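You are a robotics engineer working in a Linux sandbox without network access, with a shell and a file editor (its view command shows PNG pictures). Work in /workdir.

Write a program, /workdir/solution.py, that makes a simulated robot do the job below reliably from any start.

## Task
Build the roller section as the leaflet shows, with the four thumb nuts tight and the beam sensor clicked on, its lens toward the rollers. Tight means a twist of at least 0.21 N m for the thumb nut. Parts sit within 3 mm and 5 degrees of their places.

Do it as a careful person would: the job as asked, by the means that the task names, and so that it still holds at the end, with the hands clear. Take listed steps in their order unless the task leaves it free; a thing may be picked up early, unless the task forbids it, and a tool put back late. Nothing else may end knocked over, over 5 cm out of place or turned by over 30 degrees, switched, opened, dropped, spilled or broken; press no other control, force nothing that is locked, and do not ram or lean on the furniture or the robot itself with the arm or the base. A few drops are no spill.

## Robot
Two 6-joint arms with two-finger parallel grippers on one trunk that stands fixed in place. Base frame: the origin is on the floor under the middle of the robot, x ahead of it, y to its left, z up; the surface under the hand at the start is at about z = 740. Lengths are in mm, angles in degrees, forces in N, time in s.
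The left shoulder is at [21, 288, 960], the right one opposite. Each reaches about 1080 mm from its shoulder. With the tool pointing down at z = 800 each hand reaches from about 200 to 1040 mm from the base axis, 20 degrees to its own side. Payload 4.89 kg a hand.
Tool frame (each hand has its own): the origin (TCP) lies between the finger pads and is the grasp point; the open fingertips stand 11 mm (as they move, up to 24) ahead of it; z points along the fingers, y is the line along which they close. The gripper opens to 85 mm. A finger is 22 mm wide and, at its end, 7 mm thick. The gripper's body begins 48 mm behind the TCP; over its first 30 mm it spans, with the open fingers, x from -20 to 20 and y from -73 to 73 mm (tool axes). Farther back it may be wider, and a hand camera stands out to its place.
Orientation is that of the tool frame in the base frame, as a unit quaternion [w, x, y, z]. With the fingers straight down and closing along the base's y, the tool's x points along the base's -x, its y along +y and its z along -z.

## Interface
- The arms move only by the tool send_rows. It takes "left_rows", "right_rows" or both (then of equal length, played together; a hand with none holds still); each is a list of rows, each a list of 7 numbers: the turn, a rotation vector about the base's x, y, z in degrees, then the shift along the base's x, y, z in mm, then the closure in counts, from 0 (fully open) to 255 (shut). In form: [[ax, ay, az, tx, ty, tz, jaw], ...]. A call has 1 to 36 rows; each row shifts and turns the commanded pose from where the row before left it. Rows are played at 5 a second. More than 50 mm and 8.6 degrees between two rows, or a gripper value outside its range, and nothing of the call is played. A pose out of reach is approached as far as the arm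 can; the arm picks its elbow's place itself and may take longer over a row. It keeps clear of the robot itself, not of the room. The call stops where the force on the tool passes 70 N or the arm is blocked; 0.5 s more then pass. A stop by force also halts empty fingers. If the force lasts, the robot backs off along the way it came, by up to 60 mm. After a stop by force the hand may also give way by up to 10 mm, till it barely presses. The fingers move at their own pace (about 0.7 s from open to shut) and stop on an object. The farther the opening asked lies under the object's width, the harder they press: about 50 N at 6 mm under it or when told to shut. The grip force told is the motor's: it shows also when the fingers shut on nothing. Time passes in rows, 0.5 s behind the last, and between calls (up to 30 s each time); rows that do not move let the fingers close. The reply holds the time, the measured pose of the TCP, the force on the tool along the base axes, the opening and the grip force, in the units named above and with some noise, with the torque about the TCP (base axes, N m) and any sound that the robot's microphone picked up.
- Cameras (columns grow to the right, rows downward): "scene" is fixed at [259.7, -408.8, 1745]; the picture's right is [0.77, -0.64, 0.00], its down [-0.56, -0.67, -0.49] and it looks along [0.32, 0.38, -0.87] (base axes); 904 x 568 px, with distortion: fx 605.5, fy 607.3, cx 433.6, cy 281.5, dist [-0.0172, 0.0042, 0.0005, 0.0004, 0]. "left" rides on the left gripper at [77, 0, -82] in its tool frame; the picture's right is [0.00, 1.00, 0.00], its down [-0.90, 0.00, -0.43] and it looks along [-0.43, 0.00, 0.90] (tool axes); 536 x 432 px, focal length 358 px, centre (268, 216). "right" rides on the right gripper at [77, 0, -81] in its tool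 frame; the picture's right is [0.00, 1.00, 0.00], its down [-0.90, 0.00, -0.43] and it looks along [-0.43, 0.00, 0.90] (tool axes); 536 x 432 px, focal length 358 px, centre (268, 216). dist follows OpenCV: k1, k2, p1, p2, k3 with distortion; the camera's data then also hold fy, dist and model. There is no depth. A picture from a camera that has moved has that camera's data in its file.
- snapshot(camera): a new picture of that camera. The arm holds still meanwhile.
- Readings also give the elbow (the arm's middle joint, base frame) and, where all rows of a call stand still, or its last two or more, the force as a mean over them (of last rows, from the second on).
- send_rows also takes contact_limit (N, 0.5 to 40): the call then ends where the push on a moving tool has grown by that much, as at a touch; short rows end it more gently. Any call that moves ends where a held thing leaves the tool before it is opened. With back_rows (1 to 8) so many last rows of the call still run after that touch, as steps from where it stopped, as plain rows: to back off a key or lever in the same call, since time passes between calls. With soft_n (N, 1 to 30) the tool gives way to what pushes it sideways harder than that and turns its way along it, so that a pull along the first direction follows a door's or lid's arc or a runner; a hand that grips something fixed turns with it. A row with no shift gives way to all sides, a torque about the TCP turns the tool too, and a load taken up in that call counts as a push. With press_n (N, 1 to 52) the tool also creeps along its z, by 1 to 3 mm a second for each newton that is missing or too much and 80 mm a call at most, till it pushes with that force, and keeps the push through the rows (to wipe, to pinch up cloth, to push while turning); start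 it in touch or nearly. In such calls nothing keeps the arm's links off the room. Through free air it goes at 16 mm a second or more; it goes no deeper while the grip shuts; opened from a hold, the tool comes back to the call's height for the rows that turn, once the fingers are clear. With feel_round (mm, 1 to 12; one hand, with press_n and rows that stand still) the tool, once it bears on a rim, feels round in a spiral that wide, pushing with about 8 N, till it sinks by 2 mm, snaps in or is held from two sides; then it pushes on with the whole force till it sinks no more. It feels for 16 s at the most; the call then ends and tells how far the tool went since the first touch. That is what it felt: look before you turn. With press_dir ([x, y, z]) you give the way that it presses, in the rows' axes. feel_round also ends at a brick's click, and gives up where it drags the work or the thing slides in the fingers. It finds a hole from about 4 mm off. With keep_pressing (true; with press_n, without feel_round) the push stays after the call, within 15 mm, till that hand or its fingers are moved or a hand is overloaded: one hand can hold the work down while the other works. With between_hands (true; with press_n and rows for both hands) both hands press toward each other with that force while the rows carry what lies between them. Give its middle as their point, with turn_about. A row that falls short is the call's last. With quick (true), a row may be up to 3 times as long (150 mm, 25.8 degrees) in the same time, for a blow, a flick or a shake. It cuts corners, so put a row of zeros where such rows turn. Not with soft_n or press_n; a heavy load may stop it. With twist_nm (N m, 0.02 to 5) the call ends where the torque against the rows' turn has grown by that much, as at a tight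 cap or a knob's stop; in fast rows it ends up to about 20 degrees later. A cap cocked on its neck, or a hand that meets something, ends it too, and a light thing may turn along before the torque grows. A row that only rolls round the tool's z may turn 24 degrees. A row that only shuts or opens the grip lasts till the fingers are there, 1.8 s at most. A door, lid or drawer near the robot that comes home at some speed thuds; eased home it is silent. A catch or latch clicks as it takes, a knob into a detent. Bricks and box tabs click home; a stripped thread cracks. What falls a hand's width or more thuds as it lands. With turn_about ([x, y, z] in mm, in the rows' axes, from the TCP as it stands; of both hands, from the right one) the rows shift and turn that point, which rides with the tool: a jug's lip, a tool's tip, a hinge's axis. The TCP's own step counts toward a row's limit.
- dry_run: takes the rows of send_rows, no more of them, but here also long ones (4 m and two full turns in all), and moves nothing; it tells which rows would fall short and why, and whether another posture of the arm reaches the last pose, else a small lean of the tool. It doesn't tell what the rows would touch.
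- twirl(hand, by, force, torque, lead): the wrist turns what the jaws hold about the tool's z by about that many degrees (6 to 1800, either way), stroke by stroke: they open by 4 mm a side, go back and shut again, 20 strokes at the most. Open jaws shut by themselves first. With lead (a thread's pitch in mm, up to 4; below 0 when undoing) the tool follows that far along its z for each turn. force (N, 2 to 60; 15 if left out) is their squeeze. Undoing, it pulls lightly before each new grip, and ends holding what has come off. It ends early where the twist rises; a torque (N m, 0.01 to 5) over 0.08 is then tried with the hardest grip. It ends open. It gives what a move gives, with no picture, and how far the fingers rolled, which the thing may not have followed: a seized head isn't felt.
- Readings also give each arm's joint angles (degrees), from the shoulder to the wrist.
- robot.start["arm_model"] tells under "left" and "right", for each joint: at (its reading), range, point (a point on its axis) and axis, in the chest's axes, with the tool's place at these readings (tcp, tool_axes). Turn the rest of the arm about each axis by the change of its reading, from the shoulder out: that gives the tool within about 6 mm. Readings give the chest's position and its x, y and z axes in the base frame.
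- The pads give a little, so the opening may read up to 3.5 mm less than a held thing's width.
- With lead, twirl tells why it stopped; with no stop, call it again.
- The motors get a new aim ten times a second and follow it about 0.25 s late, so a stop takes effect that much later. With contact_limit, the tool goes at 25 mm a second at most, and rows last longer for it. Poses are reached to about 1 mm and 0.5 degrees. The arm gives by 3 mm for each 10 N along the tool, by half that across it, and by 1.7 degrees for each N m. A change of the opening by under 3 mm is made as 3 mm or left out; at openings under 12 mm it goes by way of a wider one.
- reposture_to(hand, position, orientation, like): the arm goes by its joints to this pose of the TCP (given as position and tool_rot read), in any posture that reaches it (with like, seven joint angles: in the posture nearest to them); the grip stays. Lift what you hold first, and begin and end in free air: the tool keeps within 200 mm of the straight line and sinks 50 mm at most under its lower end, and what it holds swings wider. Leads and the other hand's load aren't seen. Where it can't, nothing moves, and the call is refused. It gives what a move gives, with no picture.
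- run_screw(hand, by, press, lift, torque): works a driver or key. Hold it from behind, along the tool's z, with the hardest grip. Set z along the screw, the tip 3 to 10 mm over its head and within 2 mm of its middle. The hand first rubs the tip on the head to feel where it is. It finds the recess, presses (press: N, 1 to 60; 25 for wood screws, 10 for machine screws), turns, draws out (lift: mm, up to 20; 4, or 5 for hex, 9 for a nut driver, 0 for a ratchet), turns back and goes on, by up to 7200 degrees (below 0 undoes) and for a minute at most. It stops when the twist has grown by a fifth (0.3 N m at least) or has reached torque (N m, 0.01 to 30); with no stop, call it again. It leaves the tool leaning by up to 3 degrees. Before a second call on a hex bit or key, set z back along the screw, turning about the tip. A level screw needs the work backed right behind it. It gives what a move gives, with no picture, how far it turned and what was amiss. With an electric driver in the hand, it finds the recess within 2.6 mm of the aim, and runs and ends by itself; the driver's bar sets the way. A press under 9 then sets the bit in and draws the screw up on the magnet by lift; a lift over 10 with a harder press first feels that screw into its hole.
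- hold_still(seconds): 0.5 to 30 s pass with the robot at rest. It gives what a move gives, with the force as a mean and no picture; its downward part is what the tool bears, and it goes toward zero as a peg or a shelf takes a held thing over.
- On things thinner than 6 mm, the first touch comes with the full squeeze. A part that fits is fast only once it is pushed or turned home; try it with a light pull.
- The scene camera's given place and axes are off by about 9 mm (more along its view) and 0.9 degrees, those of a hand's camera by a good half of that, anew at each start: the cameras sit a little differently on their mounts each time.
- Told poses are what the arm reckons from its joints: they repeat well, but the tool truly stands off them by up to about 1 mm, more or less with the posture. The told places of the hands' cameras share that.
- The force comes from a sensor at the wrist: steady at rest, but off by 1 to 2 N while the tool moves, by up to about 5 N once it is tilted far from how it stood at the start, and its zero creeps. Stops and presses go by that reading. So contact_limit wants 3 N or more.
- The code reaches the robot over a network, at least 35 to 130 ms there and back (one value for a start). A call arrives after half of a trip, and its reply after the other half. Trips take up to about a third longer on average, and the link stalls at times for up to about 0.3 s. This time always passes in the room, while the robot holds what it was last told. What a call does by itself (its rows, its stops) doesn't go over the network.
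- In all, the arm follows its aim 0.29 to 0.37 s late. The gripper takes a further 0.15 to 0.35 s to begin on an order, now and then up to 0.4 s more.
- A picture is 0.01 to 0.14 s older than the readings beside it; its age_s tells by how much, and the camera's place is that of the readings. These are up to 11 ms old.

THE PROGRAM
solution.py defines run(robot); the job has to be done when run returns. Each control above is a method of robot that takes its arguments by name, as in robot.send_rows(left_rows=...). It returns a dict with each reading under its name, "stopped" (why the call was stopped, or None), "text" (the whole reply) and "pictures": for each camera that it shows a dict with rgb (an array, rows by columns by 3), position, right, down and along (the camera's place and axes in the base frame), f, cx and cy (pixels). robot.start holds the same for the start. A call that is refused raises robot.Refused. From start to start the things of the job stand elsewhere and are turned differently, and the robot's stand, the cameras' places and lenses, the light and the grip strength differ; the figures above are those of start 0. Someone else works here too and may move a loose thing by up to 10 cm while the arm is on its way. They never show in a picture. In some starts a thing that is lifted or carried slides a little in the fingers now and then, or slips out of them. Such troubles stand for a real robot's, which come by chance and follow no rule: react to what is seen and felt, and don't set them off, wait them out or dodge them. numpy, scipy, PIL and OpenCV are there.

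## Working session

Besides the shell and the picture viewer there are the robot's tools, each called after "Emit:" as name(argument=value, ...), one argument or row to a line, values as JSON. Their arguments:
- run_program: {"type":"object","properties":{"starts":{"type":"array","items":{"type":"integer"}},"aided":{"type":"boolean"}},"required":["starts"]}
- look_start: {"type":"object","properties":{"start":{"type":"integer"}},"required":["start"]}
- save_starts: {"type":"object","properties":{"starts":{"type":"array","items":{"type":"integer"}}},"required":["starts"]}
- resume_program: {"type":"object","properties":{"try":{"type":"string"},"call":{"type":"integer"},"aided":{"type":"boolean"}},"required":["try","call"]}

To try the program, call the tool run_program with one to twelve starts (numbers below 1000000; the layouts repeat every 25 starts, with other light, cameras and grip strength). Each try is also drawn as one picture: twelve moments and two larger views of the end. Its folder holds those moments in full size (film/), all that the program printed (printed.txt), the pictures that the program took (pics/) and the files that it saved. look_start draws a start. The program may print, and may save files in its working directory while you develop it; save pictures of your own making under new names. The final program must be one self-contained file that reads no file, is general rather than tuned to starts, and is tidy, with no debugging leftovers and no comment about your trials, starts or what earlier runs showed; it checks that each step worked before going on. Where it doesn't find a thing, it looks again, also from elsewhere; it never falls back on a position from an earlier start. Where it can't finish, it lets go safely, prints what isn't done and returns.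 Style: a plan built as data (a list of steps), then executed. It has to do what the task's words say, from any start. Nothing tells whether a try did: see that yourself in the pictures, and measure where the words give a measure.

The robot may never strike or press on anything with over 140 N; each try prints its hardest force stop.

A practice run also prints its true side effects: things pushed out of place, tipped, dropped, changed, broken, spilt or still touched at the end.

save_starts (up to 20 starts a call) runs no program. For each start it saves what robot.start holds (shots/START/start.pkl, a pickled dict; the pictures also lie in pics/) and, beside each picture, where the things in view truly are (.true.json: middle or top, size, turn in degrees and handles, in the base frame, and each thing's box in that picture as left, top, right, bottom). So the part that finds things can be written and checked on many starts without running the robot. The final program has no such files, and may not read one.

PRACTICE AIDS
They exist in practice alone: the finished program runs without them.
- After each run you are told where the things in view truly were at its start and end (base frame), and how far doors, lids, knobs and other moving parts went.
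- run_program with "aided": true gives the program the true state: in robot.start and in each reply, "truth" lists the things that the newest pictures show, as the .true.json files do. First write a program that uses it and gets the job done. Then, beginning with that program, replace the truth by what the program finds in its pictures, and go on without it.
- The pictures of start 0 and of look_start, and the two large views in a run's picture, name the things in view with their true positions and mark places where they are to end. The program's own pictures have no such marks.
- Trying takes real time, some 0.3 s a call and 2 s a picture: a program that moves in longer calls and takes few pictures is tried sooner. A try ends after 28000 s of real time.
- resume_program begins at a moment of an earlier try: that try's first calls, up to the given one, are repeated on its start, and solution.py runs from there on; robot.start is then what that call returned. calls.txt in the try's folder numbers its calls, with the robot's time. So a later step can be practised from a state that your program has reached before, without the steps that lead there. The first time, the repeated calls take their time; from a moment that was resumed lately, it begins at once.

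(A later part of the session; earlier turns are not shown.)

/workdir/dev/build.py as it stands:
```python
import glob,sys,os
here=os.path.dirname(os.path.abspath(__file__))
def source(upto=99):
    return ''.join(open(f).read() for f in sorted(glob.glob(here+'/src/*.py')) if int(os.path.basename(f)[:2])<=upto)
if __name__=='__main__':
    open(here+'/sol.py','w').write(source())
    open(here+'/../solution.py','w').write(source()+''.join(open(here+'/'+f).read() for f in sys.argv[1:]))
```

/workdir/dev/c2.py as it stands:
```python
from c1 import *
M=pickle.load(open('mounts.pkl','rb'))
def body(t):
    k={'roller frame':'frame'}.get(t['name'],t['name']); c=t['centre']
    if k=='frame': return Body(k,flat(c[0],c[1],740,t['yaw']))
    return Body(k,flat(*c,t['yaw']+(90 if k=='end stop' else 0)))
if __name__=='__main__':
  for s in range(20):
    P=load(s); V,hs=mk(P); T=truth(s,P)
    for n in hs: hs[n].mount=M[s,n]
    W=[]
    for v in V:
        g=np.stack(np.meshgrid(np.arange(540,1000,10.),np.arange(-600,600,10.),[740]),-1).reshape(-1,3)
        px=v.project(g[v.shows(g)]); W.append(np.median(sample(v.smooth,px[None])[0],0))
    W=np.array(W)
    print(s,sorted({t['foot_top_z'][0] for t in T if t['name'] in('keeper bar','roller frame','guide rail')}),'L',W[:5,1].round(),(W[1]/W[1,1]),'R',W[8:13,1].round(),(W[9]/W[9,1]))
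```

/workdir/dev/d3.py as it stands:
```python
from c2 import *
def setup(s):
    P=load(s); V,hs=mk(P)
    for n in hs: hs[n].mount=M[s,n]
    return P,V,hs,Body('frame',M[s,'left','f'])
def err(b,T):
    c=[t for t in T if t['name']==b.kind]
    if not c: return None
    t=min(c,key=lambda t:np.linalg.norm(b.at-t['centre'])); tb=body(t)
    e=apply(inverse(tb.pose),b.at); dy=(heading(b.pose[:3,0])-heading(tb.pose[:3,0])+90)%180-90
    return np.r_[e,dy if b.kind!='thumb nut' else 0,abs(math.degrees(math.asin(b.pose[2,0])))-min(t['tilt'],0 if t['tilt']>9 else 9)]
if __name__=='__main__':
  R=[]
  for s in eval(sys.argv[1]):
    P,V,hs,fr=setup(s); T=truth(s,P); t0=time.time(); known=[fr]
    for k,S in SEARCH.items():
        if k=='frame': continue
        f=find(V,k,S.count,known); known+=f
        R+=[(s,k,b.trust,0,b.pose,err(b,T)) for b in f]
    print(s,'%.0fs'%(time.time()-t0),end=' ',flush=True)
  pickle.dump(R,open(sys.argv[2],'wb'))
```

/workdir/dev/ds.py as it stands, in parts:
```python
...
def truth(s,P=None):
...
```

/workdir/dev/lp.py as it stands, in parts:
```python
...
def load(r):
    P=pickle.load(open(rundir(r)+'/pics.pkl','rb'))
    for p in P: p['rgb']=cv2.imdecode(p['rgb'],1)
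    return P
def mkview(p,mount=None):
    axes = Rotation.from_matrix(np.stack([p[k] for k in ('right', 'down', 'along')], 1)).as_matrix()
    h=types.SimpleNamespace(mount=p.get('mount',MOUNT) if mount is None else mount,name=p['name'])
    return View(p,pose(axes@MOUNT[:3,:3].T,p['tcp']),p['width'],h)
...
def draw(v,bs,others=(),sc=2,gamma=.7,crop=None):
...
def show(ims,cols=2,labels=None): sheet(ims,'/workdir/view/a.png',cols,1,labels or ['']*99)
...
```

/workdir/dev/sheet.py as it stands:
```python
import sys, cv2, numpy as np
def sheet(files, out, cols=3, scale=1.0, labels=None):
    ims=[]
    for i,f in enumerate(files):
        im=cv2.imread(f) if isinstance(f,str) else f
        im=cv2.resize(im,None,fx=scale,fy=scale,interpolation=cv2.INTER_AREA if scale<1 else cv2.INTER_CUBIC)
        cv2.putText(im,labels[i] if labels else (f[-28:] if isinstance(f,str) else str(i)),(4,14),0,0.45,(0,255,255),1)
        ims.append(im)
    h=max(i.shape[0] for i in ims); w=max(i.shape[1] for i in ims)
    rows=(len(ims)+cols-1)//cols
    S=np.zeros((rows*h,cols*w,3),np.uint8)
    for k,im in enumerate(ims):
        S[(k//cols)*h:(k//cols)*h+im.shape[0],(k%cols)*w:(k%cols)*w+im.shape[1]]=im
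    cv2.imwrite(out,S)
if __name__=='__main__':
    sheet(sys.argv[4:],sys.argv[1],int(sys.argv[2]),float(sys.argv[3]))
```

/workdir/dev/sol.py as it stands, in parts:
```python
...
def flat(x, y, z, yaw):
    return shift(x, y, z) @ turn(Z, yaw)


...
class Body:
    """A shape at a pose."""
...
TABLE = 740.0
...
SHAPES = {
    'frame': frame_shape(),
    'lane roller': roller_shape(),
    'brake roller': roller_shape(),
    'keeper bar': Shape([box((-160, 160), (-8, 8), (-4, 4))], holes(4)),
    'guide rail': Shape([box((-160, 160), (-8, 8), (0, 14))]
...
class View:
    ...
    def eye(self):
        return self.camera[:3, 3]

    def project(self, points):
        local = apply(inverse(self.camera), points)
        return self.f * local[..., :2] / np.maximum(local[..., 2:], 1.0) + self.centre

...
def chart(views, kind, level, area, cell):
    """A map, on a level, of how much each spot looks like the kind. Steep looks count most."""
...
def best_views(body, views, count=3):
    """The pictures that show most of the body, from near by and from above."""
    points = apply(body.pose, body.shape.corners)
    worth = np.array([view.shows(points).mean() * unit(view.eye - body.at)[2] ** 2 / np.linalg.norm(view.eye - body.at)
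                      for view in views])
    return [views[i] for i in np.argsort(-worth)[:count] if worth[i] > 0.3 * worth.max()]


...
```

```bash
cd /workdir/dev; cat src/60_cell.py src/70_work.py
```

```text
# ------------------------------------------------------------------------------------ the work cell

# Places of the left hand for looking over the bench, as x, y, z and pitch; the right hand's are mirrored.
PARKED = (450, 480, 1100)
FAR_LOOKS = ((*PARKED, 0), (740, 480, 1090, 0), (880, 330, 1040, 10), (720, 130, 1070, 0), (470, 130, 1100, 0))
NEAR_LOOKS = tuple((x, y, z, pitch) for x, z, pitch, ys in ((570, 960, -8, (90, 300, 510)), (740, 970, -8, (510, 300, 90)),
                                                           (900, 970, 0, (90, 300, 510))) for y in ys)


class Cell:
    """The two hands, what is known to stand on the bench, and how the hands get about over it."""

    def __init__(self, robot):
        link = Link(robot)
        self.hands = [Hand(link, 'left'), Hand(link, 'right')]
        self.frame, self.others, self.seats, self.top = None, [], {}, None

    @property
    def bodies(self):
        return [self.frame, *self.others] if self.frame else []

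    def loose(self, kind):
        return [body for body in self.others if body.kind == kind and body.loose]

    def planner(self, coming=()):
        return Planner(self.hands, [*self.bodies, *coming], self.top)

    def seat(self, part):
        """Notes that the part now belongs to the frame."""
        part.loose, self.seats[part] = False, inverse(self.frame.pose) @ part.pose

    def move_frame(self, to):
        self.frame.pose = to
        for body, seat in self.seats.items():
            body.pose = to @ seat

    def travel(self, hand, goal, load=None):
        """Takes a hand, and what it carries, up over everything on the way and down to a pose."""
        room = Room([body for body in self.bodies if body is not load], BENCH, (22.0,), 4.0)
        points = [finger_points(0, round(hand.width)), BODY_POINTS]
        if load:
            points.append(apply(inverse(hand.tool) @ load.pose, np.vstack([load.shape.corners, load.shape.dots[::3, :3]])))
        points, way = np.vstack(points), hand.way_to(goal)
        heights = np.maximum(room.maps[0], TABLE + 55)
        level = max(tool[2, 3] + room.overlap(apply(tool, points), heights) for tool in way)
        across = [hand.pulled_in(moved(tool, max(0.0, level - tool[2, 3]) * Z)) for tool in way]
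        up = hand.upright_way(way[0], level) if level > way[0][2, 3] else []
        down = hand.upright_way(goal, level)[-2::-1] + [goal] if level > goal[2, 3] else []
        stopped = hand.go(*up, *across[1:], *down, rest=2)
        if stopped:
            raise Trouble(f'the {hand.name} hand was stopped on its way: {stopped}')

    def park(self, hand):
        goal = pointing(np.multiply(PARKED, (1, hand.side, 1)))
        if np.abs(hand.tool - goal).max() > 5:
            self.travel(hand, goal)

    def use(self, hand):
        """Leaves the bench to one hand."""
        self.park(next(other for other in self.hands if other is not hand))

    def look(self, hand, tools):
        self.use(hand)
        hand.set_opening(85)
        views = []
        for tool in tools:
            self.travel(hand, hand.pulled_in(tool, 8.0))
            views.append(hand.snap())
        return views

    def sweep(self, places):
        return [view for hand in self.hands
                for view in self.look(hand, [pointing((x, y * hand.side, z), 0, pitch) for x, y, z, pitch in places])]

    def look_at(self, point, yaws, distance=250.0, pitch=10.0):
        """Pictures of a point from those of some directions that the nearer hand can manage."""
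        hand = self.hands[int(point[1] < 0)]
        tools = [hand.looking_at(point, distance, yaw, pitch) for yaw in yaws]
        return self.look(hand, [tool for tool in tools if hand.strain(hand.pulled_in(tool, 8.0)) < math.inf
                                and hand.posture(tool).stretch < FULL_STRETCH + 60])

    def find_frame(self, views):
        for place in spot(views, 'frame', [], BENCH):
            return Body('frame', place)
        raise Trouble('the frame is not to be seen')

    def calibrate_cameras(self, views):
        """Finds the frame, and from it how each camera sits. Gives the pictures taken for that."""
        rough, taken, poses = self.find_frame(views), [], []
        self.frame = rough
        for hand in self.hands:
            target = np.r_[rough.at[:2], TABLE + 40] + (0, 50 * hand.side, 0)
            own = self.look(hand, [hand.looking_at(target - (back, 0, 0), 290, yaw * hand.side, pitch)
                                   for yaw, pitch, back in ((0, 0, 0), (75, -10, 40), (-75, 20, 40))])
            taken += own
            own = [view for view in views if view.hand is hand][-2:] + own
            frame = Body('frame', poses[0] if poses else rough.pose)
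            calibrate(hand, own, frame)
            frame.pose = right_way_round(frame, own)
            calibrate(hand, own, frame)
            if belief(frame, own) < BELIEVED:
                raise Trouble('the frame does not match the pictures')
            poses.append(frame.pose)
        self.frame.pose = nudged(poses[0], offset(*poses) / 2)
        return taken

    def follow_frame(self, views):
        """Finds the frame again, wherever it stands now."""
        frame = Body('frame', self.frame.pose)
        fit(frame, best_views(frame, views, 4), LYING, list(self.seats))
        if belief(frame, best_views(frame, views, 4), list(self.seats)) < BELIEVED:
            frame = self.find_frame(views)
            if frame.pose[:3, 0] @ self.frame.pose[:3, 0] < 0:
                frame.pose = frame.pose @ turn(Z, 180)
            fit(frame, best_views(frame, views, 4), LYING, (), BY_COLOUR + FINE)
        self.move_frame(frame.pose)

    def find_all(self, views):
        """Finds everything that does not sit in the frame. Gives the kinds of parts that are short."""
        known, short = [self.frame, *self.seats], []
        for kind, search in SEARCH.items():
            count = search.count - sum(body.kind == kind for body in known)
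            found = find(views, kind, count, known) if count else []
            known += found
            if len(found) < count and kind not in ('tray', 'leaflet'):
                short.append(kind)
        self.others = known[1:]
        for sensor in self.loose('beam sensor'):
            orient(sensor, views)
        return short

    def survey(self):
        """Looks over the whole bench, and again from nearer if a part does not show."""
        views = self.sweep(FAR_LOOKS)
        if self.top is None:
            views += self.calibrate_cameras(views)
        else:
            self.follow_frame(views)
        if self.find_all(views):
            views += self.sweep(NEAR_LOOKS)
            self.find_all(views)
        self.top = bench_top(views, self.others)


# ------------------------------------------------------------------------------------ handling parts

# How a part goes into its seat: from how high, how far aside it has to be for the camera to see the seat,
# how true its ends have to be, the height at which they enter, the force that ends the way down, and how
# far above its seat it then rests.
Entry = namedtuple('Entry', 'hover peek tolerance mouth touch rest')
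ENTRIES = {
    'lane roller': Entry(30, 0, 0.8, 13, 8, 0),
    'brake roller': Entry(30, 0, 0.8, 13, 8, 0),
    'keeper bar': Entry(58, 28, 0.45, 48, 12, 0),
    'guide rail': Entry(50, 28, 0.45, 40, 12, 0),
    'thumb nut': Entry(36, 0, 0.4, None, 4, 5.5),
    'end stop': Entry(42, 0, 0.8, 29, 10, 0),
    'beam sensor': Entry(24, 0, 0.45, None, 5, 1.2),
}
ON_BENCH = Entry(30, 0, 3.0, None, 5, 0)
SEARCH_STEPS = ((0, 0, 0), (0, 0, 0), (0.7, 0, 0), (-0.7, 0, 0), (0, 0.7, 0), (0, -0.7, 0))
FRAME_PLAY = np.array([1, 1, 0.3, 0.05, 0.05, 0.2])
HELD_FAST, SLID = np.array([1, 0.3, 0.15, 0.1, 0.1, 0.2]), np.array([5, 0.3, 4, 0.5, 4, 0.5])
SNAG = (4.0, 0.22)


def holds(move):
    return move.hand.jaw == 255 and abs(move.hand.width - move.grasp.width) < 3


def check_grip(move):
    if not holds(move):
        raise Trouble(f'the {move.part.kind} is not between the fingers')


def unheaded(at):
    """A pose turned about the vertical till the first of its level axes lies along x."""
    return turn(Z, -heading(at[:3, int(abs(at[2, 0]) > 0.7)])) @ at


def sight(cell, part, view):
    """Refines where a loose part lies, from a picture taken close above it."""
    others = near(part, cell.bodies, 60)
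    leeway = (3, 3, 3, 0.01, 1.5, 3) if part.kind.endswith('roller') else (3, 3, 0.3, 0.1, 0.1, 10)
    fit(part, [view], in_own_axes(leeway, unheaded(part.pose)), others, rounds(Edges.by_contrast, 6, 4) + FINE)
    part.trust = belief(part, [view], others)
    if part.trust < 0.3:
        raise Trouble(f'the {part.kind} is not where it was')


def take(cell, move):
    """Looks at the part from above, grips it and lifts it. Gives up if the look calls for another grasp."""
    hand, part, grasp, pick = move.hand, move.part, move.grasp, move.pick
    cell.use(hand)
    hand.set_opening(pick.opening)
    cell.travel(hand, hand.pulled_in(moved(part.pose @ pick.twin @ grasp.tool, 65 * Z)))
    before = part.pose
    sight(cell, part, hand.snap())
    if strayed(part, before) > 2.5:
        room = Room([body for body in cell.bodies if body is not part], around(part.at, 400))
        if best_hold(hand, grasp._replace(taken=[(pick.twin, 0)]), part.pose, room, True).cost > pick.cost + 6:
            return False
    tool = part.pose @ pick.twin @ grasp.tool
    hand.go(moved(tool, 26 * Z), rest=1)
    hand.settle(moved(tool, 26 * Z), [(0, 0, 20)], 0.6 if pick.cost > 4 else 1.5)
    if hand.lower(tool[2, 3], 6) < 2.5:
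        hand.grip(0)
    if not holds(move):
        hand.failed_at.append(tool)
        hand.grip(pick.opening)
        raise Trouble(f'the fingers do not get round the {part.kind}')
    held = shift(*(inverse(hand.tool) @ tool)[:3, 3] * (1, 0, 1)) @ inverse(grasp.tool)
    hand.rise(25)
    check_grip(move)
    part.pose = hand.tool @ held
    return True


def sight_in_hand(move, view, held):
    """How the part sits in the fingers: about as before, unless the picture shows that it has slid."""
    part, fits = move.part, []
    for leeway, reaches, doubt in ((SLID if part.shape.long else HELD_FAST, (5, 4), 0), (SLID, (14, 10, 7, 5), 0.2)):
        seen = Body(part.kind, view.tool @ held)
        own = leeway if part.shape.long else in_own_axes(leeway, inverse(move.grasp.tool))
        fit(seen, [view], own, (), rounds(Edges.by_contrast, *reaches) + FINE)
        fits.append(((support(seen, [view]) or 0) + belief(seen, [view]) - doubt, seen.pose))
    part.trust, part.pose = max(fits, key=lambda entry: entry[0])
    return inverse(view.tool) @ part.pose


def sight_frame(cell, view, held_part):
    """Refines where the frame is, as the hand over it reckons."""
    frame, covers = Body('frame', cell.frame.pose), [held_part, *cell.seats]
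    fit(frame, [view], FRAME_PLAY, covers, rounds(Edges.by_contrast, 4) + FINE)
    frame.trust = support(frame, [view], covers)
    if frame.trust is not None:
        if frame.trust < 0.3:
            raise Trouble('the frame is not where it was')
        cell.move_frame(frame.pose)
    return frame.trust


def enter(hand, entry, level):
    """Lowers a held part till it rests at a level. Tells whether it got there.

    An end of a long part that snags only pivots it in the fingers, so the torque is checked at the mouth.
    """
    if entry.mouth:
        free = hand.load
        if hand.lower(level + entry.mouth - 4, entry.touch, rest=3) > 2.5 or (abs(hand.load - free) > SNAG).any():
            return False
    if hand.lower(level, entry.touch, beyond=3) > 2.5 and entry.rest:
        hand.press(6, feel_round=3)
    return hand.tool[2, 3] - level < 2.5


def put(cell, move, seat=None):
    """Carries the held part over its goal, lines it up by sight and lowers it till it rests there."""
    hand, part = move.hand, move.part
    entry, held = ON_BENCH if seat is None else ENTRIES[part.kind], inverse(hand.tool) @ part.pose
    ends = np.outer((-0.8, 0.8), part.shape.high * X) + part.shape.low * Z
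    peek = math.copysign(entry.peek, move.goal[:3, 1] @ (hand.base - move.goal[:3, 3])) * move.goal[:3, 1]

    def aim():
        return (move.goal if seat is None else cell.frame.pose @ seat) @ move.place.twin @ inverse(held)

    cell.travel(hand, moved(aim(), entry.hover * Z + peek), part)
    for aside in SEARCH_STEPS:
        check_grip(move)
        view = hand.snap()
        held = sight_in_hand(move, view, held)
        if seat is not None:
            sight_frame(cell, view, part)
        above = moved(aim(), entry.hover * Z + aside)
        if entry.peek:
            hand.go(above, rest=2)
        hand.settle(above, apply(held, ends), entry.tolerance)
        entered = enter(hand, entry, aim()[2, 3] + entry.rest)
        check_grip(move)
        if entered:
            part.pose = moved(aim() @ held, entry.rest * Z)
            return
        hand.go(above, moved(above, peek), rest=2)
        part.pose = hand.tool @ held
    hand.failed_at.append(aim())
    raise Trouble(f'the {part.kind} does not go into its place')


def let_go(move):
    move.hand.grip(move.place.opening)
    move.hand.rise(45)


def strayed(body, before):
    """How far the body's corners are at most from where they were at another pose."""
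    return np.linalg.norm(apply(body.pose, body.shape.corners) - apply(before, body.shape.corners), axis=1).max()


def lies_there(cell, part, views):
    seen, others = Body(part.kind, part.pose), near(part, cell.bodies)
    fit(seen, views, (2, 2, 1, 0.01, 0.5, 0.5), others)
    part.trust = support(seen, views, others) or 0.0
    return part.trust > 0.4 and strayed(seen, part.pose) < 3


def lay_in(cell, move):
    """Lets go and checks in a picture, and if need be in more from elsewhere, that the part stays."""
    let_go(move)
    part = move.part
    if not (lies_there(cell, part, [move.hand.snap()]) or lies_there(cell, part, cell.look_at(part.at, (-60, 0, 60)))):
        raise Trouble(f'the {part.kind} has not stayed in its place')


def click_on(cell, move):
    """Presses the sensor onto its peg, harder and harder till it snaps in."""
    link = move.hand.link
    for force in (20, 32, 44, 52, 52):
        if 'snap' not in link.sounds:
            move.hand.press(force)
    if 'snap' not in link.sounds:
        move.hand.rise(30)
        raise Trouble('the sensor does not click on')
    move.part.pose = moved(move.part.pose, -ENTRIES[move.part.kind].rest * Z)
    lay_in(cell, move)


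# ------------------------------------------------------------------------------------ tightening

SNUG, TIGHT = 0.2, 0.45
THREAD_PITCH, MOST_TURNS, NUT_OPENING = 1.0, 10, 38
Stroke = namedtuple('Stroke', 'cost hand grasp start span')


def best_stroke(cell, nut):
    """The hand, the grasp and the range of angles at which a nut on its stud is best turned."""
    room = Room([body for body in cell.bodies if body is not nut], around(nut.at, 400))
    phases, strokes = [nut.pose @ turn(Z, -22.5 * i) for i in range(16)], []
    for hand, grasp in itertools.product(cell.hands, grasps_of(nut.kind)):
        costs = np.array([best_hold(hand, grasp._replace(put=[(shift(), 0)]), at, room, False).cost for at in phases])
        rolls = np.array([hand.posture(at @ grasp.tool).roll for at in phases])
        cost = grasp.cost + np.linalg.norm(hand.tool[:3, 3] - nut.at) / 300
        for first, count in itertools.product(range(0, 16, 2), range(2, 14, 2)):
            passed = np.arange(first, first + count + 1) % 16
            if np.abs(np.diff(rolls[passed])).max() < 90:
                strokes.append(Stroke(cost + costs[passed].max() + 10 / count, hand, grasp, phases[first], 22.5 * count))
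    if cheapest(strokes).cost == math.inf:
        raise Trouble('there is no room to turn the nut')
    return cheapest(strokes)


def turn_once(stroke, axis):
    """One stroke about the vertical through a point. Gives how far it went and whether the nut is tight.

    Once the nut is snug the stroke goes on in small steps, between which the twist is read at rest.
    """
    hand = stroke.hand
    step = 22.5 if -hand.tool[2, 2] > 0.995 else 7.5

    def twist():
        return hand.reading('ft_torque')[2] + np.cross(hand.tool[:3, 3] - axis, hand.reading('contact_force'))[2] / 1000

    def spin(degrees, sink=0.0, **options):
        count = max(1, math.ceil(abs(degrees) / step))
        return hand.send([np.array([0, 0, degrees, 0, 0, -sink]) / count] * count, quick=True,
                         turn_about=[*map(float, axis - hand.tool[:3, 3])], **options)

    def angle():
        return (heading((stroke.start @ stroke.grasp.tool)[:3, 1]) - heading(hand.tool[:3, 1]) + 40) % 360 - 40

    idle, tight = twist(), False
    hand.grip(0)
    if abs(hand.width - stroke.grasp.width) > 3:
        raise Trouble('the nut is not between the fingers')
    spin(-stroke.span, 1.5, twist_nm=SNUG)
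    for _ in range(int((stroke.span - angle()) / 5)):
        spin(-5)
        if twist() - idle > TIGHT:
            tight = True
            break
    hand.grip(NUT_OPENING)
    done = angle()
    if not tight:
        spin(done)
    return done, tight


def tighten(cell, step, _):
    """Runs the nut down its stud stroke by stroke till it is tight, and checks that it is right down."""
    nut = min(cell.seats, key=lambda body: np.linalg.norm(cell.seats[body][:3, 3] - step.seat[:3, 3]))
    stroke, turns = best_stroke(cell, nut), 0.0
    hand, tool = stroke.hand, stroke.start @ stroke.grasp.tool
    height = cell.seats[nut][2, 3] - step.seat[2, 3]
    cell.use(hand)
    hand.set_opening(NUT_OPENING)
    cell.travel(hand, moved(tool, 24 * Z))
    if hand.lower(tool[2, 3] + 3, 6) > 2.5:
        raise Trouble('something is in the way at the nut')
    while turns < MOST_TURNS:
        start = moved(tool, -min(height, THREAD_PITCH * turns) * Z)
        hand.go(moved(start, 3 * Z), start, step=8, rest=1)
        done, tight = turn_once(stroke, nut.at)
        turns += done / 360
        if tight:
            nut.pose = moved(stroke.start @ turn(Z, -done), -height * Z)
            cell.seat(nut)
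            hand.rise(45)
            if not lies_there(cell, nut, [hand.snap()]):
                raise Trouble('the nut jams before it is right down')
            return
    raise Trouble('the nut does not get tight')
```

```bash
cd /workdir/dev; cat src/80_job.py; cat dbg.py; cat t1.py; cat lp.py; cat lg
```

```text
# ------------------------------------------------------------------------------------ the job

# A step does something with a part of a kind, whose seat is given in the frame's axes.
Step = namedtuple('Step', 'title action kind seat finish')
ATTEMPTS, MOST_MOVES, BRAKE_SLOT = 5, 8, 6


def carry(cell, move, step=None):
    """Makes one move: to the seat of a step, or else to a free spot of the bench."""
    origin = move.part.pose
    if not take(cell, move):
        return
    move.hand.link.sounds = ''
    try:
        put(cell, move, step and step.seat)
        if step:
            step.finish(cell, move)
            cell.seat(move.part)
        else:
            let_go(move)
    except Trouble:
        if holds(move):
            set_down(cell, move, origin)
        raise


def set_down(cell, move, origin):
    """Lays a held part on a free spot, or else back where it came from."""
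    planner, kind = cell.planner().without(move.part), move.part.kind
    offer = planner.offer(kind, [(0, at) for at in planner.stages(kind)])
    _, goal, place = offer(move.hand, [grasp is move.grasp for grasp in grasps_of(kind)].index(True))
    move = move._replace(goal=goal, place=place) if place else move._replace(goal=origin, place=move.pick)
    move.part.pose = move.hand.tool @ inverse(move.grasp.tool)
    put(cell, move)
    let_go(move)


def parts_for(cell, step):
    parts = cell.loose(step.kind)
    if not parts:
        raise Trouble(f'no loose {step.kind} is to be seen')
    if step.kind == 'beam sensor':
        faces = heading(parts[0].pose[:3, 1])
        views = cell.look_at(parts[0].at, (faces + 200, faces + 20)) if abs(parts[0].pose[2, 1]) < 0.5 else []
        orient(parts[0], views)
    return parts


def fit_part(cell, step, _):
    """Brings a part to the step's seat, by way of the bench if it needs another grasp or more room."""
    for _ in range(MOST_MOVES):
        goal = cell.frame.pose @ step.seat
        move = cell.planner().next_move(parts_for(cell, step), goal)
        if not move:
            raise Trouble(f'no grasp brings a {step.kind} to its place')
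        carry(cell, move, step if move.goal is goal else None)
        if not move.part.loose:
            return
    raise Trouble(f'the {step.kind} takes too many moves')


def fetch_early(cell, step, coming):
    """Brings a part out from behind the frame now, if the parts that go on before it would wall it in."""
    before = itertools.takewhile(lambda other: other.kind != step.kind, (s for s in coming if s.action is fit_part))
    later = cell.planner([Body(other.kind, cell.frame.pose @ other.seat) for other in before])
    parts, goal = cell.loose(step.kind), cell.frame.pose @ step.seat
    move = later.first_move(parts, goal) if parts else None
    if parts and not (move and move.pick.cost < 6):
        move = cell.planner().first_move(parts, goal, later)
        if move:
            carry(cell, move)


def build_plan():
    """The leaflet's steps, in its order."""
    def fitting(title, kind, x, y, z, yaw=0, finish=lay_in):
        return Step(title, fit_part, kind, flat(x, y, z, yaw), finish)

    sides = (('far', SIDE_Y), ('near', -SIDE_Y))
    nuts = [fitting(f'{side} {end} thumb nut', 'thumb nut', x, y, 90)
            for side, y in sides for end, x in (('left', -STUD_X), ('right', STUD_X))]
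    stop = fitting('end stop', 'end stop', STOP_X, 0, 43.5, 90)
    sensor = fitting('beam sensor', 'beam sensor', PEG_X, SIDE_Y, 66, 180, click_on)
    return [
        *(fitting(f'lane roller in slot {slot}', 'lane roller', x, 0, 36, 90)
          for slot, x in enumerate(SLOTS, 1) if slot != BRAKE_SLOT),
        fitting(f'brake roller in slot {BRAKE_SLOT}', 'brake roller', SLOTS[BRAKE_SLOT - 1], 0, 36, 90),
        *(step._replace(title=f'{step.title} within reach', action=fetch_early) for step in (stop, sensor)),
        *(fitting(f'{side} keeper bar', 'keeper bar', 0, y, 50) for side, y in sides),
        *(fitting(f'{side} guide rail', 'guide rail', 0, y, 68) for side, y in sides),
        *(step for nut in nuts for step in (nut, nut._replace(title=f'{nut.title} tight', action=tighten))),
        stop,
        sensor,
    ]


def get_clear(hand):
    """Lowers onto the bench what the hand may still hold, lets go and rises."""
    if hand.jaw == 255 and hand.width > 3:
        hand.lower(TABLE + 20, 5)
    if hand.tool[2, 3] < TABLE + 200:
        hand.grip(hand.width + 8)
        hand.rise(45)


def carry_out(cell, step, coming):
    """Tries a step, and after any trouble looks the bench over and tries again. Tells whether it is done."""
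    for attempt in range(ATTEMPTS):
        try:
            if attempt:
                for hand in cell.hands:
                    get_clear(hand)
            if attempt or cell.top is None:
                cell.survey()
            step.action(cell, step, coming)
            return True
        except Trouble as trouble:
            print(f'{step.title}: {trouble}')
    return False


def run(robot):
    cell, plan = Cell(robot), build_plan()
    while plan and carry_out(cell, plan[0], plan[1:]):
        plan.pop(0)
    print('Not done: ' + ', '.join(step.title for step in plan) if plan else 'The roller section is built.')
    for hand in cell.hands:
        try:
            get_clear(hand)
            cell.park(hand)
        except Trouble as trouble:
            print(f'The {hand.name} hand is not parked: {trouble}')


import pickle,time,traceback
np.set_printoptions(precision=2, suppress=True, linewidth=200)
LOG=open('log.txt','w'); PICS=[]; NCALL=[0]; CELL=[]
def say(*a): print(*a,file=LOG,flush=True)
_call=Link.call
def call(self,control,**k):
    r=_call(self,control,**k); NCALL[0]+=1
    if control=='snapshot':
        h=k['camera']; p=dict(r['pictures'][h]); p['name']=h; p['truth']=r.get('truth'); p['rgb']=cv2.imencode('.jpg',p['rgb'],[1,96,cv2.IMWRITE_JPEG_SAMPLING_FACTOR,cv2.IMWRITE_JPEG_SAMPLING_FACTOR_444])[1]
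        p['tcp']=np.array(self.readings[h+'_position']); p['width']=self.readings[h+'_grip_width']
        if CELL and CELL[0].frame: p['bodies']=[(b.kind,b.pose,b.loose) for b in CELL[0].bodies]; p['mount']=CELL[0].hands[h=='right'].mount
        say('  #%d snap'%NCALL[0],len(PICS),h); PICS.append(p)
    else:
        h=k.get('hand') or ('left' if 'left_rows' in k else 'right')
        rows=k.get(h+'_rows'); o={a:b for a,b in k.items() if not a.endswith('_rows') and a not in('hand','turn_about')}
        extra=[l[:200] for l in r['text'].split('\n') if not l.startswith(('left','right','chest','time_s','joints allow'))]
        say('  #%d'%NCALL[0],h[0],len(rows or ()),np.array(rows)[:,:6].sum(0).round(1) if rows else '',o or '','->',r[h+'_position'],'t',r['time_s'],'F',r[h+'_contact_force'],'T',r[h+'_ft_torque'],'w',r[h+'_grip_width'],*extra)
    return r
Link.call=call
def wrap(name,before=None,after=None):
    f=globals()[name]
    def g(*a,**k):
        s=before(*a,**k) if before else None
        try: r=f(*a,**k)
        except Trouble as t: say('!',name,t); raise
        finally:
            if after: after(s,locals().get('r'),*a,**k)
        return r
    globals()[name]=g
def gd(g): return '%d/%d'%(-(g.tool@shift(z=20))[0,3],round(math.degrees(math.atan2(g.tool[0,2],-g.tool[2,2]))))
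def _c(cell,m,seat=None):
    t=m.part.pose@m.pick.twin@m.grasp.tool
    say('MOVE #%d t%.0f'%(NCALL[0],cell.hands[0].link.readings['time_s']),m.part.kind,m.part.at.round(),'->',m.goal[:3,3].round(),'seat' if seat else 'STAGE',m.hand.name,gd(m.grasp),'roll%.0f cost%.0f pk%.1f o%d pl%.1f o%d'%(math.degrees(math.asin(t[2,1])),m.cost,m.pick.cost,m.pick.opening,m.place.cost,m.place.opening))
wrap('carry',_c)
wrap('sight',lambda c,p,v:p.pose,lambda s,r,c,p,v:say(' sight',offset(s,p.pose),'%.2f'%p.trust))
_bel=belief; BEL=[]
def belief(*a,**k): r=_bel(*a,**k); BEL.append(r); return r
wrap('sight_in_hand',None,lambda s,r,m,v,h:say(' inhand',offset(inverse(m.grasp.tool),r),'%.2f'%m.part.trust))
wrap('sight_frame',lambda c,v,p:c.frame.pose,lambda s,r,c,v,p:say(' frame',offset(s,c.frame.pose),r))
_lw=Hand.lower
def lower(h,*a,**k): f=h.load; r=_lw(h,*a,**k); say(' lower %.1f'%r,h.load-f); return r
Hand.lower=lower
wrap('enter',None,lambda s,r,*a:r or say(' MISS'))
wrap('turn_once',lambda s,a:NCALL[0],lambda n,r,s,a:r and (r[1] or NCALL[0]-n>4) and say(' turn',np.array(r),NCALL[0]-n))
wrap('lies_there',None,lambda s,r,c,p,v:say(' lies',len(v),r,'%.2f'%p.trust))
wrap('best_stroke',None,lambda s,r,*a:r and say(' stroke #%d'%NCALL[0],r.hand.name,gd(r.grasp),r.span,'%.1f'%r.cost))
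wrap('orient',lambda b,v:b.pose,lambda s,r,b,v:say(' orient',len(v),offset(s,b.pose)[3:],'%.2f'%lens_evidence(b.pose,v)))
_set=Hand.settle
def settle(self,*a): n=NCALL[0]; r=_set(self,*a); say(' settle %.2f in %d'%(r,NCALL[0]-n)); return r
Hand.settle=settle
_fa=Cell.find_all
def find_all(self,v):
    r=_fa(self,v); say('FOUND #%d'%NCALL[0],len(v),'short',r,'frame',self.frame.at,round(heading(self.frame.pose[:3,0]),2),'low',[(b.kind[:5],round(b.trust,2)) for b in self.others if b.trust<.45 and b.loose]); return r
Cell.find_all=find_all
_ci=Cell.__init__
def ci(self,r): _ci(self,r); CELL.append(self)
Cell.__init__=ci
STATES={}; RESUME=None
_bp=build_plan
def build_plan():
    plan=_bp()
    return plan[RESUME['i']:] if RESUME else plan
_fp=fit_part
def fit_part(cell,step,rest):
    i=[s.title for s in _bp()].index(step.title)
    STATES[NCALL[0]]=pickle.dumps(dict(i=i,n=NCALL[0],frame=cell.frame.pose,others=[(b.kind,b.pose,b.loose,cell.seats.get(b)) for b in cell.others],top=cell.top,hands=[(h.mount,h.jaw) for h in cell.hands],model=cell.hands[0].link.robot.start['arm_model']))
    say('STEP #%d'%NCALL[0],step.title); return _fp(cell,step,rest)
_sv=Cell.survey
def survey(c):
    if RESUME and c.frame is None:
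        c.frame=Body('frame',RESUME['frame']); c.top=RESUME['top']; NCALL[0]=RESUME['n']
        for k,q,l,s in RESUME['others']:
            b=Body(k,q); b.loose=l; c.others.append(b)
            if s is not None: c.seats[b]=s
        for h,(m,j) in zip(c.hands,RESUME['hands']): h.mount,h.jaw=m,j
    else: _sv(c)
Cell.survey=survey
_run=run
def run(robot):
    t=time.time()
    if RESUME: robot.start.setdefault('arm_model',RESUME['model'])
    try: _run(robot)
    except Exception: say(traceback.format_exc()); print(traceback.format_exc()[-400:])
    finally:
        say('END real %.0f cpu %.0f'%(time.time()-t,time.process_time()),time.ctime(t)); pickle.dump(PICS,open('pics.pkl','wb')); pickle.dump(STATES,open('states.pkl','wb'))
from lp import *
P=load('024_start2'); ims=[]
M={n:[q for i,q in enumerate(P) if q['name']==n and i>20][0]['mount'] for n in ('left','right')}
V=[mkview(p,M[p['name']]) for p in P[:34]]
B=bodies(P[34]); known=[b for b in B if b.kind not in('lane roller','tray')]
print([(b.kind[:4],b.at.round(),round(heading(b.pose[:3,0]))) for b in B if b.kind in('keeper bar','lane roller')])
for VV in (V[:16],V):
  for i,place in enumerate(itertools.islice(spot(VV,'lane roller',known,BENCH),23)):
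    b=best_stance('lane roller',place,VV,known)
    if b.trust>.25 or np.hypot(*(place[:2,3]-(639,104)))<60 or np.hypot(*(place[:2,3]-(855,395)))<30: print(i,place[:2,3],round(heading(place[:3,0])),b.at,round(b.trust,2),[o.kind for o in near(b,known) if clash(b,o)])
  print()
for d in (0,3,6,10):
    b=best_stance('lane roller',flat(639,104+d,740,93),V,known); print(b.at,b.pose[2,0],b.trust)
"""offline helpers for debug runs: load pics.pkl, rebuild views, overlay"""
import sys,pickle,types,glob
sys.path.insert(0,'/workdir/dev')
from build import source
exec(source())
from sheet import sheet
np.set_printoptions(precision=2, suppress=True, linewidth=200)
def rundir(r): return r if '/' in r else sorted(glob.glob('/workdir/runs/%s*'%r))[0]
def load(r):
    P=pickle.load(open(rundir(r)+'/pics.pkl','rb'))
    for p in P: p['rgb']=cv2.imdecode(p['rgb'],1)
    return P
def mkview(p,mount=None):
    axes = Rotation.from_matrix(np.stack([p[k] for k in ('right', 'down', 'along')], 1)).as_matrix()
    h=types.SimpleNamespace(mount=p.get('mount',MOUNT) if mount is None else mount,name=p['name'])
    return View(p,pose(axes@MOUNT[:3,:3].T,p['tcp']),p['width'],h)
def bodies(p):
    B=[]
    for k,q,l in p.get('bodies',()): b=Body(k,q); b.loose=l; B.append(b)
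    return B
def draw(v,bs,others=(),sc=2,gamma=.7,crop=None):
    im=((v.rgb[:,:,::-1]/255)**gamma*255).astype(np.uint8)
    im=cv2.resize(im,None,fx=sc,fy=sc,interpolation=cv2.INTER_CUBIC)
    for b,col in zip(bs,itertools.cycle([(0,0,255),(0,255,0),(255,0,255),(0,255,255)])):
        e=Edges(v,b,[o for o in others if o is not b])
        for p in e.pixels: cv2.circle(im,tuple(((p+.5)*sc*16-8).astype(int)),14,col,-1,cv2.LINE_AA,4)
    if crop is not None:
        x,y,h=crop; im=cv2.copyMakeBorder(im,900,900,900,900,0)[int((y-h)*sc)+900:int((y-h)*sc)+900+int(2*h*sc),int((x-h)*sc)+900:int((x-h)*sc)+900+int(2*h*sc)]
    return im
def show(ims,cols=2,labels=None): sheet(ims,'/workdir/view/a.png',cols,1,labels or ['']*99)
if __name__=='__main__':
    P=load(sys.argv[1]); I=eval(sys.argv[2]); sc=float(sys.argv[4]) if len(sys.argv)>4 else .7
    show([cv2.resize(((P[i]['rgb'][:,:,::-1]/255)**.75*255).astype(np.uint8),None,fx=sc,fy=sc,interpolation=cv2.INTER_AREA if sc<1 else cv2.INTER_CUBIC) for i in I],int(sys.argv[3]) if len(sys.argv)>3 else 3,[str(i) for i in I])
#!/bin/bash
# lg RUN [from-pattern] : the short log
d=$(ls -d /workdir/runs/$1* | head -1); if [ -n "$2" ]; then awk "/$2/{p=1} p" $d/log.txt; else cat $d/log.txt; fi | grep -v '^  #' | cut -c1-190
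```

```bash
cd /workdir/dev; time python3 t1.py; cat dd.sh; cat ds.py | head -60; cat d13.py
```

```text
[('keep', array([ 622., -175.,  744.]), 89), ('keep', array([628., 281., 744.]), 91), ('lane', array([917., 432., 752.]), 100), ('lane', array([711., 531., 752.]), 170), ('lane', array([855., 395., 764.]), 92), ('lane', array([ 810., -224.,  765.]), 86), ('lane', array([1011., -231.,  753.]), 64)]
0 [710. 530.] 171 [710.7  530.89 752.5 ] 0.62 []
1 [907.5 430. ] 101 [916.5  432.06 752.57] 0.63 []
2 [ 752.5 -220. ] 93 [ 754.74 -220.51  763.83] 0.51 []
3 [857.5 395. ] 89 [854.34 395.09 764.17] 0.58 []
5 [ 815. -245.] 85 [ 809.89 -241.5   763.81] 0.27 []
6 [1000. -230.] 66 [1011.14 -231.57  752.78] 0.4 []
9 [ 852.5 -227.5] 89 [ 861.57 -225.99  762.29] 0.29 ['brake roller']
19 [840. -25.] 89 [846.48 -19.71 764.02] 0.31 ['frame']

0 [710. 530.] 171 [711.07 530.98 752.35] 0.61 []
1 [910. 430.] 101 [916.75 431.96 752.29] 0.62 []
2 [857.5 395. ] 93 [854.56 394.89 763.85] 0.61 []
3 [ 807.5 -225. ] 93 [ 810.48 -224.25  764.58] 0.6 []
4 [ 752.5 -220. ] 93 [ 750.13 -219.81  764.04] 0.31 []
5 [1000.  -227.5] 70 [1011.02 -230.9   752.52] 0.47 []

[638.4  104.2  759.35] 0.08480849006960706 0.5661875061830255
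[638.41 104.21 759.45] 0.0865558570424565 0.5694854525545209
[638.42 104.21 759.48] 0.08634446980340173 0.5692603219623306
[638.4  104.24 759.39] 0.08395315165892436 0.5658628260607013
export OMP_NUM_THREADS=1 OPENBLAS_NUM_THREADS=1; python3 d3.py "range(10)" /tmp/a.pkl "$@" >/dev/null & python3 d3.py "range(10,20)" /tmp/b.pkl "$@"; wait; python3 d4.py
import pickle,glob,time,json,sys
from build import source
def load(s): return pickle.load(open(glob.glob(f'/workdir/runs/01[67]_start{s}/pics.pkl')[0],'rb'))
def truth(s,P=None):
    T={}
    for p in P or load(s):
        for t in p['truth']: T[(t['name'],*t['centre'])]=t
    for c in ('scene','left','right'):
        for t in json.load(open(f'/workdir/shots/{s}/pics/000_{c}.true.json'))['things']:
            if not any(k[0]==t['name'] and max(abs(a-b) for a,b in zip(k[1:],t['centre']))<3 for k in T): T[(t['name'],*t['centre'])]=t
    return list(T.values())
from d3 import *
from sheet import sheet
R=pickle.load(open('found.pkl','rb')); ims=[]
from d7 import over
def crop(v,b,half,sc):
    q=v.project(b.at); x,y=int(q[0]),int(q[1])
    im=cv2.copyMakeBorder(v.rgb[:,:,::-1].astype(np.uint8),300,300,300,300,0)[y+300-half:y+300+half,x+300-half:x+300+half]
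    return cv2.resize(im,None,fx=sc,fy=sc,interpolation=cv2.INTER_CUBIC)
for s in range(0,20,2):
    P,V,hs,fr=setup(s); b=Body('beam sensor',[r[4] for r in R if r[0]==s and r[1]=='beam sensor'][0])
    W=[v for v in V if v.shows(b.at[None],[fr],25)[0]]; W.sort(key=lambda v:heading(v.eye-b.at)%360)
    ims+=[crop(W[int(i)],b,25,3) for i in np.linspace(0,len(W)-1,5)]
sheet(ims,'../view/a.png',10,1,['']*99)
real	0m15.813s
user	0m14.596s
sys	0m1.047s
```

```bash
cd /workdir/dev; cat d3.py d4.py; cat > t2.py <<'E'
from lp import *
P=load('024_start2'); ims=[]
M={n:[q for i,q in enumerate(P) if q['name']==n and i>20][0]['mount'] for n in ('left','right')}
V=[mkview(p,M[p['name']]) for p in P[:34]]
b=Body('lane roller',flat(638.4,104.2,759.4,93))
for v in best_views(b,V,4):
    q=v.project(b.at); ims.append(draw(v,[],(),1.6,.8,(q[0],q[1],150)))
area=np.array([(500.,-40),(800,260)])
for k in ('lane roller','black'):
    ims.append(cv2.cvtColor(cv2.resize((chart(V,k,TABLE+17,area,1.)*255).astype(np.uint8)[::-1,::-1],(480,480)),cv2.COLOR_GRAY2BGR))
show(ims,3)
E
python3 t2.py
```

```text
from c2 import *
def setup(s):
    P=load(s); V,hs=mk(P)
    for n in hs: hs[n].mount=M[s,n]
    return P,V,hs,Body('frame',M[s,'left','f'])
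def err(b,T):
    c=[t for t in T if t['name']==b.kind]
    if not c: return None
    t=min(c,key=lambda t:np.linalg.norm(b.at-t['centre'])); tb=body(t)
    e=apply(inverse(tb.pose),b.at); dy=(heading(b.pose[:3,0])-heading(tb.pose[:3,0])+90)%180-90
    return np.r_[e,dy if b.kind!='thumb nut' else 0,abs(math.degrees(math.asin(b.pose[2,0])))-min(t['tilt'],0 if t['tilt']>9 else 9)]
if __name__=='__main__':
  R=[]
  for s in eval(sys.argv[1]):
    P,V,hs,fr=setup(s); T=truth(s,P); t0=time.time(); known=[fr]
    for k,S in SEARCH.items():
        if k=='frame': continue
        f=find(V,k,S.count,known); known+=f
        R+=[(s,k,b.trust,0,b.pose,err(b,T)) for b in f]
    print(s,'%.0fs'%(time.time()-t0),end=' ',flush=True)
  pickle.dump(R,open(sys.argv[2],'wb'))
import pickle,numpy as np
np.set_printoptions(precision=2, suppress=True, linewidth=170)
R=pickle.load(open('/tmp/a.pkl','rb'))+pickle.load(open('/tmp/b.pkl','rb'))
N={'leaflet':1,'tray':2,'lane roller':7,'brake roller':1,'keeper bar':2,'guide rail':2,'thumb nut':4,'end stop':1,'beam sensor':1}
print()
for k,n in N.items():
    lo=[];E=[];bad=[]
    for s in range(20):
        u=[r for r in R if r[0]==s and r[1]==k]
        lo.append('%d'%(u[-1][2]*100) if len(u)==n else '-%d'%(n-len(u)))
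        for r in u:
            if r[5] is not None and not(k=='thumb nut' and np.abs(r[5]).max()>30):
                if np.abs(r[5]).max()>2.2: bad.append(('  bad',s,r[4][:3,3].round(),r[5],'%.2f'%r[2]))
                else: E.append(r[5])
    print(k,*lo,*((np.mean(E,0),np.std(E,0)) if E else ()))
    for b in bad: print(*b)
```

View /workdir/view/a.png

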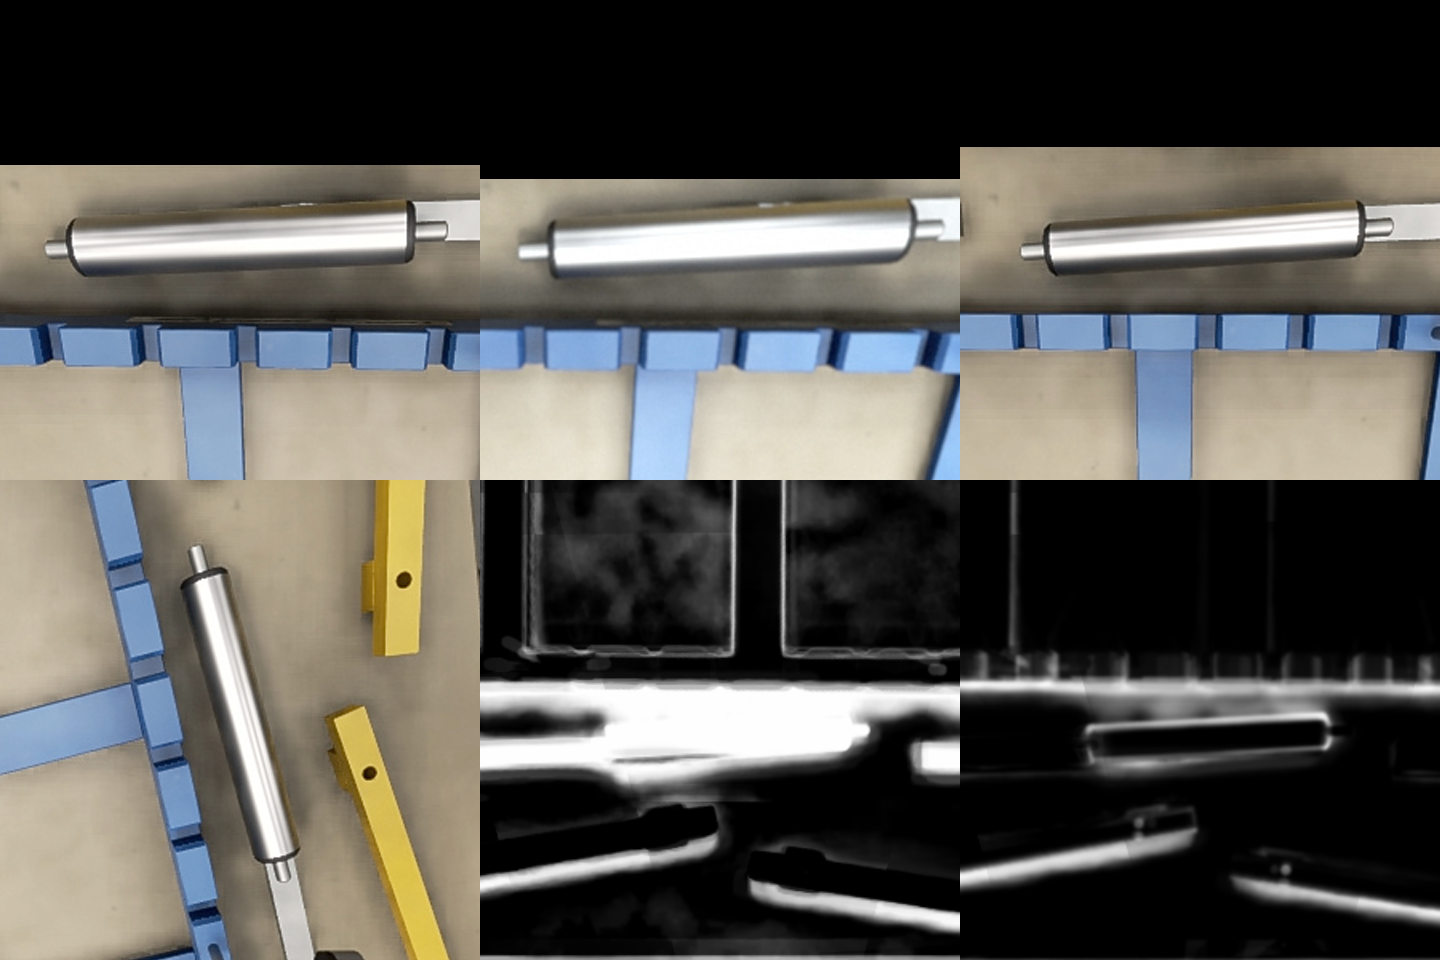

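```bash
cd /workdir/dev; cat c2.py | head -30; cat ed.py build.py; python3 - <<'E'
from d3 import *
P,V,hs,fr=setup(2); print(len(V),[tuple(v.eye.round()) for v in V][:40]); T=truth(2,P); print(T[0])
E
```

```text
from c1 import *
M=pickle.load(open('mounts.pkl','rb'))
def body(t):
    k={'roller frame':'frame'}.get(t['name'],t['name']); c=t['centre']
    if k=='frame': return Body(k,flat(c[0],c[1],740,t['yaw']))
    return Body(k,flat(*c,t['yaw']+(90 if k=='end stop' else 0)))
if __name__=='__main__':
  for s in range(20):
    P=load(s); V,hs=mk(P); T=truth(s,P)
    for n in hs: hs[n].mount=M[s,n]
    W=[]
    for v in V:
        g=np.stack(np.meshgrid(np.arange(540,1000,10.),np.arange(-600,600,10.),[740]),-1).reshape(-1,3)
        px=v.project(g[v.shows(g)]); W.append(np.median(sample(v.smooth,px[None])[0],0))
    W=np.array(W)
    print(s,sorted({t['foot_top_z'][0] for t in T if t['name'] in('keeper bar','roller frame','guide rail')}),'L',W[:5,1].round(),(W[1]/W[1,1]),'R',W[8:13,1].round(),(W[9]/W[9,1]))
def sub(f,a,b,n=1):
    import glob
    f=glob.glob('/workdir/dev/src/%s*'%f)[0] if f.isdigit() else f
    s=open(f).read(); assert s.count(a)>=1,(f,a); assert n==0 or s.count(a)==1,('many',a); open(f,'w').write(s.replace(a,b))
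def between(f,a,b,new):
    """replace from the start of a up to (not including) b"""
    import glob
    f=glob.glob('/workdir/dev/src/%s*'%f)[0] if f.isdigit() else f
    s=open(f).read(); i=s.index(a); j=s.index(b,i+1) if b else len(s); open(f,'w').write(s[:i]+new+s[j:])
import glob,sys,os
here=os.path.dirname(os.path.abspath(__file__))
def source(upto=99):
    return ''.join(open(f).read() for f in sorted(glob.glob(here+'/src/*.py')) if int(os.path.basename(f)[:2])<=upto)
if __name__=='__main__':
    open(here+'/sol.py','w').write(source())
    open(here+'/../solution.py','w').write(source()+''.join(open(here+'/'+f).read() for f in sys.argv[1:]))
16 [(np.float64(371.0), np.float64(479.0), np.float64(1178.0)), (np.float64(660.0), np.float64(480.0), np.float64(1168.0)), (np.float64(788.0), np.float64(329.0), np.float64(1104.0)), (np.float64(640.0), np.float64(129.0), np.float64(1148.0)), (np.float64(391.0), np.float64(131.0), np.float64(1179.0)), (np.float64(638.0), np.float64(135.0), np.float64(1038.0)), (np.float64(704.0), np.float64(58.0), np.float64(1056.0)), (np.float64(671.0), np.float64(336.0), np.float64(979.0)), (np.float64(376.0), np.float64(-475.0), np.float64(1176.0)), (np.float64(666.0), np.float64(-475.0), np.float64(1166.0)), (np.float64(793.0), np.float64(-325.0), np.float64(1103.0)), (np.float64(645.0), np.float64(-126.0), np.float64(1146.0)), (np.float64(396.0), np.float64(-125.0), np.float64(1177.0)), (np.float64(643.0), np.float64(40.0), np.float64(1036.0)), (np.float64(710.0), np.float64(109.0), np.float64(1054.0)), (np.float64(669.0), np.float64(-159.0), np.float64(978.0))]
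{'name': 'roller frame', 'centre': [765.0, 85.0, 787.0], 'size': [380.0, 185.0, 95.0], 'yaw': -90.0, 'tilt': 0, 'foot_top_z': [740.0, 835.0]}
```

```bash
cd /workdir/dev; cat > e1.py <<'E'
# data for the search: (name, views, known-by-truth, truth)
from lp import *
import ds,time
M=pickle.load(open('mounts.pkl','rb'))
def tb(t):
    k={'roller frame':'frame'}.get(t['name'],t['name']); c=t['centre']
    if k=='frame': return Body(k,flat(c[0],c[1],740,t['yaw']))
    return Body(k,flat(*c,t['yaw']+(90 if k=='end stop' else 0))) if k in SHAPES else None
def data(s):
    if s<20:
        P=ds.load(s); T=ds.truth(s,P)
        for p in P:
            if p['rgb'].ndim<3: p['rgb']=cv2.imdecode(p['rgb'],1)
        return P,T
if __name__=='__main__':
    P,T=data(3); print(P[0].keys(),P[0]['rgb'].shape); print(open('c1.py').read()[:700])
E
python3 e1.py
```

```text
dict_keys(['position', 'right', 'down', 'along', 'f', 'cx', 'cy', 'age_s', 'rgb', 'name', 'truth', 'tcp', 'width']) (432, 536, 3)
from ds import *
exec(source(40))
np.set_printoptions(precision=2, suppress=True, linewidth=170)
class H:
    def __init__(s,n): s.name=n; s.mount=MOUNT.copy()
def mk(P):
    hs={n:H(n) for n in('left','right')}; V=[]
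    for p in P:
        axes=Rotation.from_matrix(np.stack([p[k] for k in('right','down','along')],1)).as_matrix()
        V.append(View(p,pose(axes@MOUNT[:3,:3].T,p['tcp']),p['width'],hs[p['name']]))
    return V,hs
def bundle(V,fr,h,reaches=(8,8,5,5,3,3,2,2,2),jit=(0.3,0.03)):
    told=[v.tool.copy() for v in V]
    for reach in reaches:
        n=12+6*len(V); A=np.zeros((n,n)); b=np.zeros(n); rs=[]
        for i,v in enumerate(V):
            m=match_edges(v,fr,reach); soft=
```

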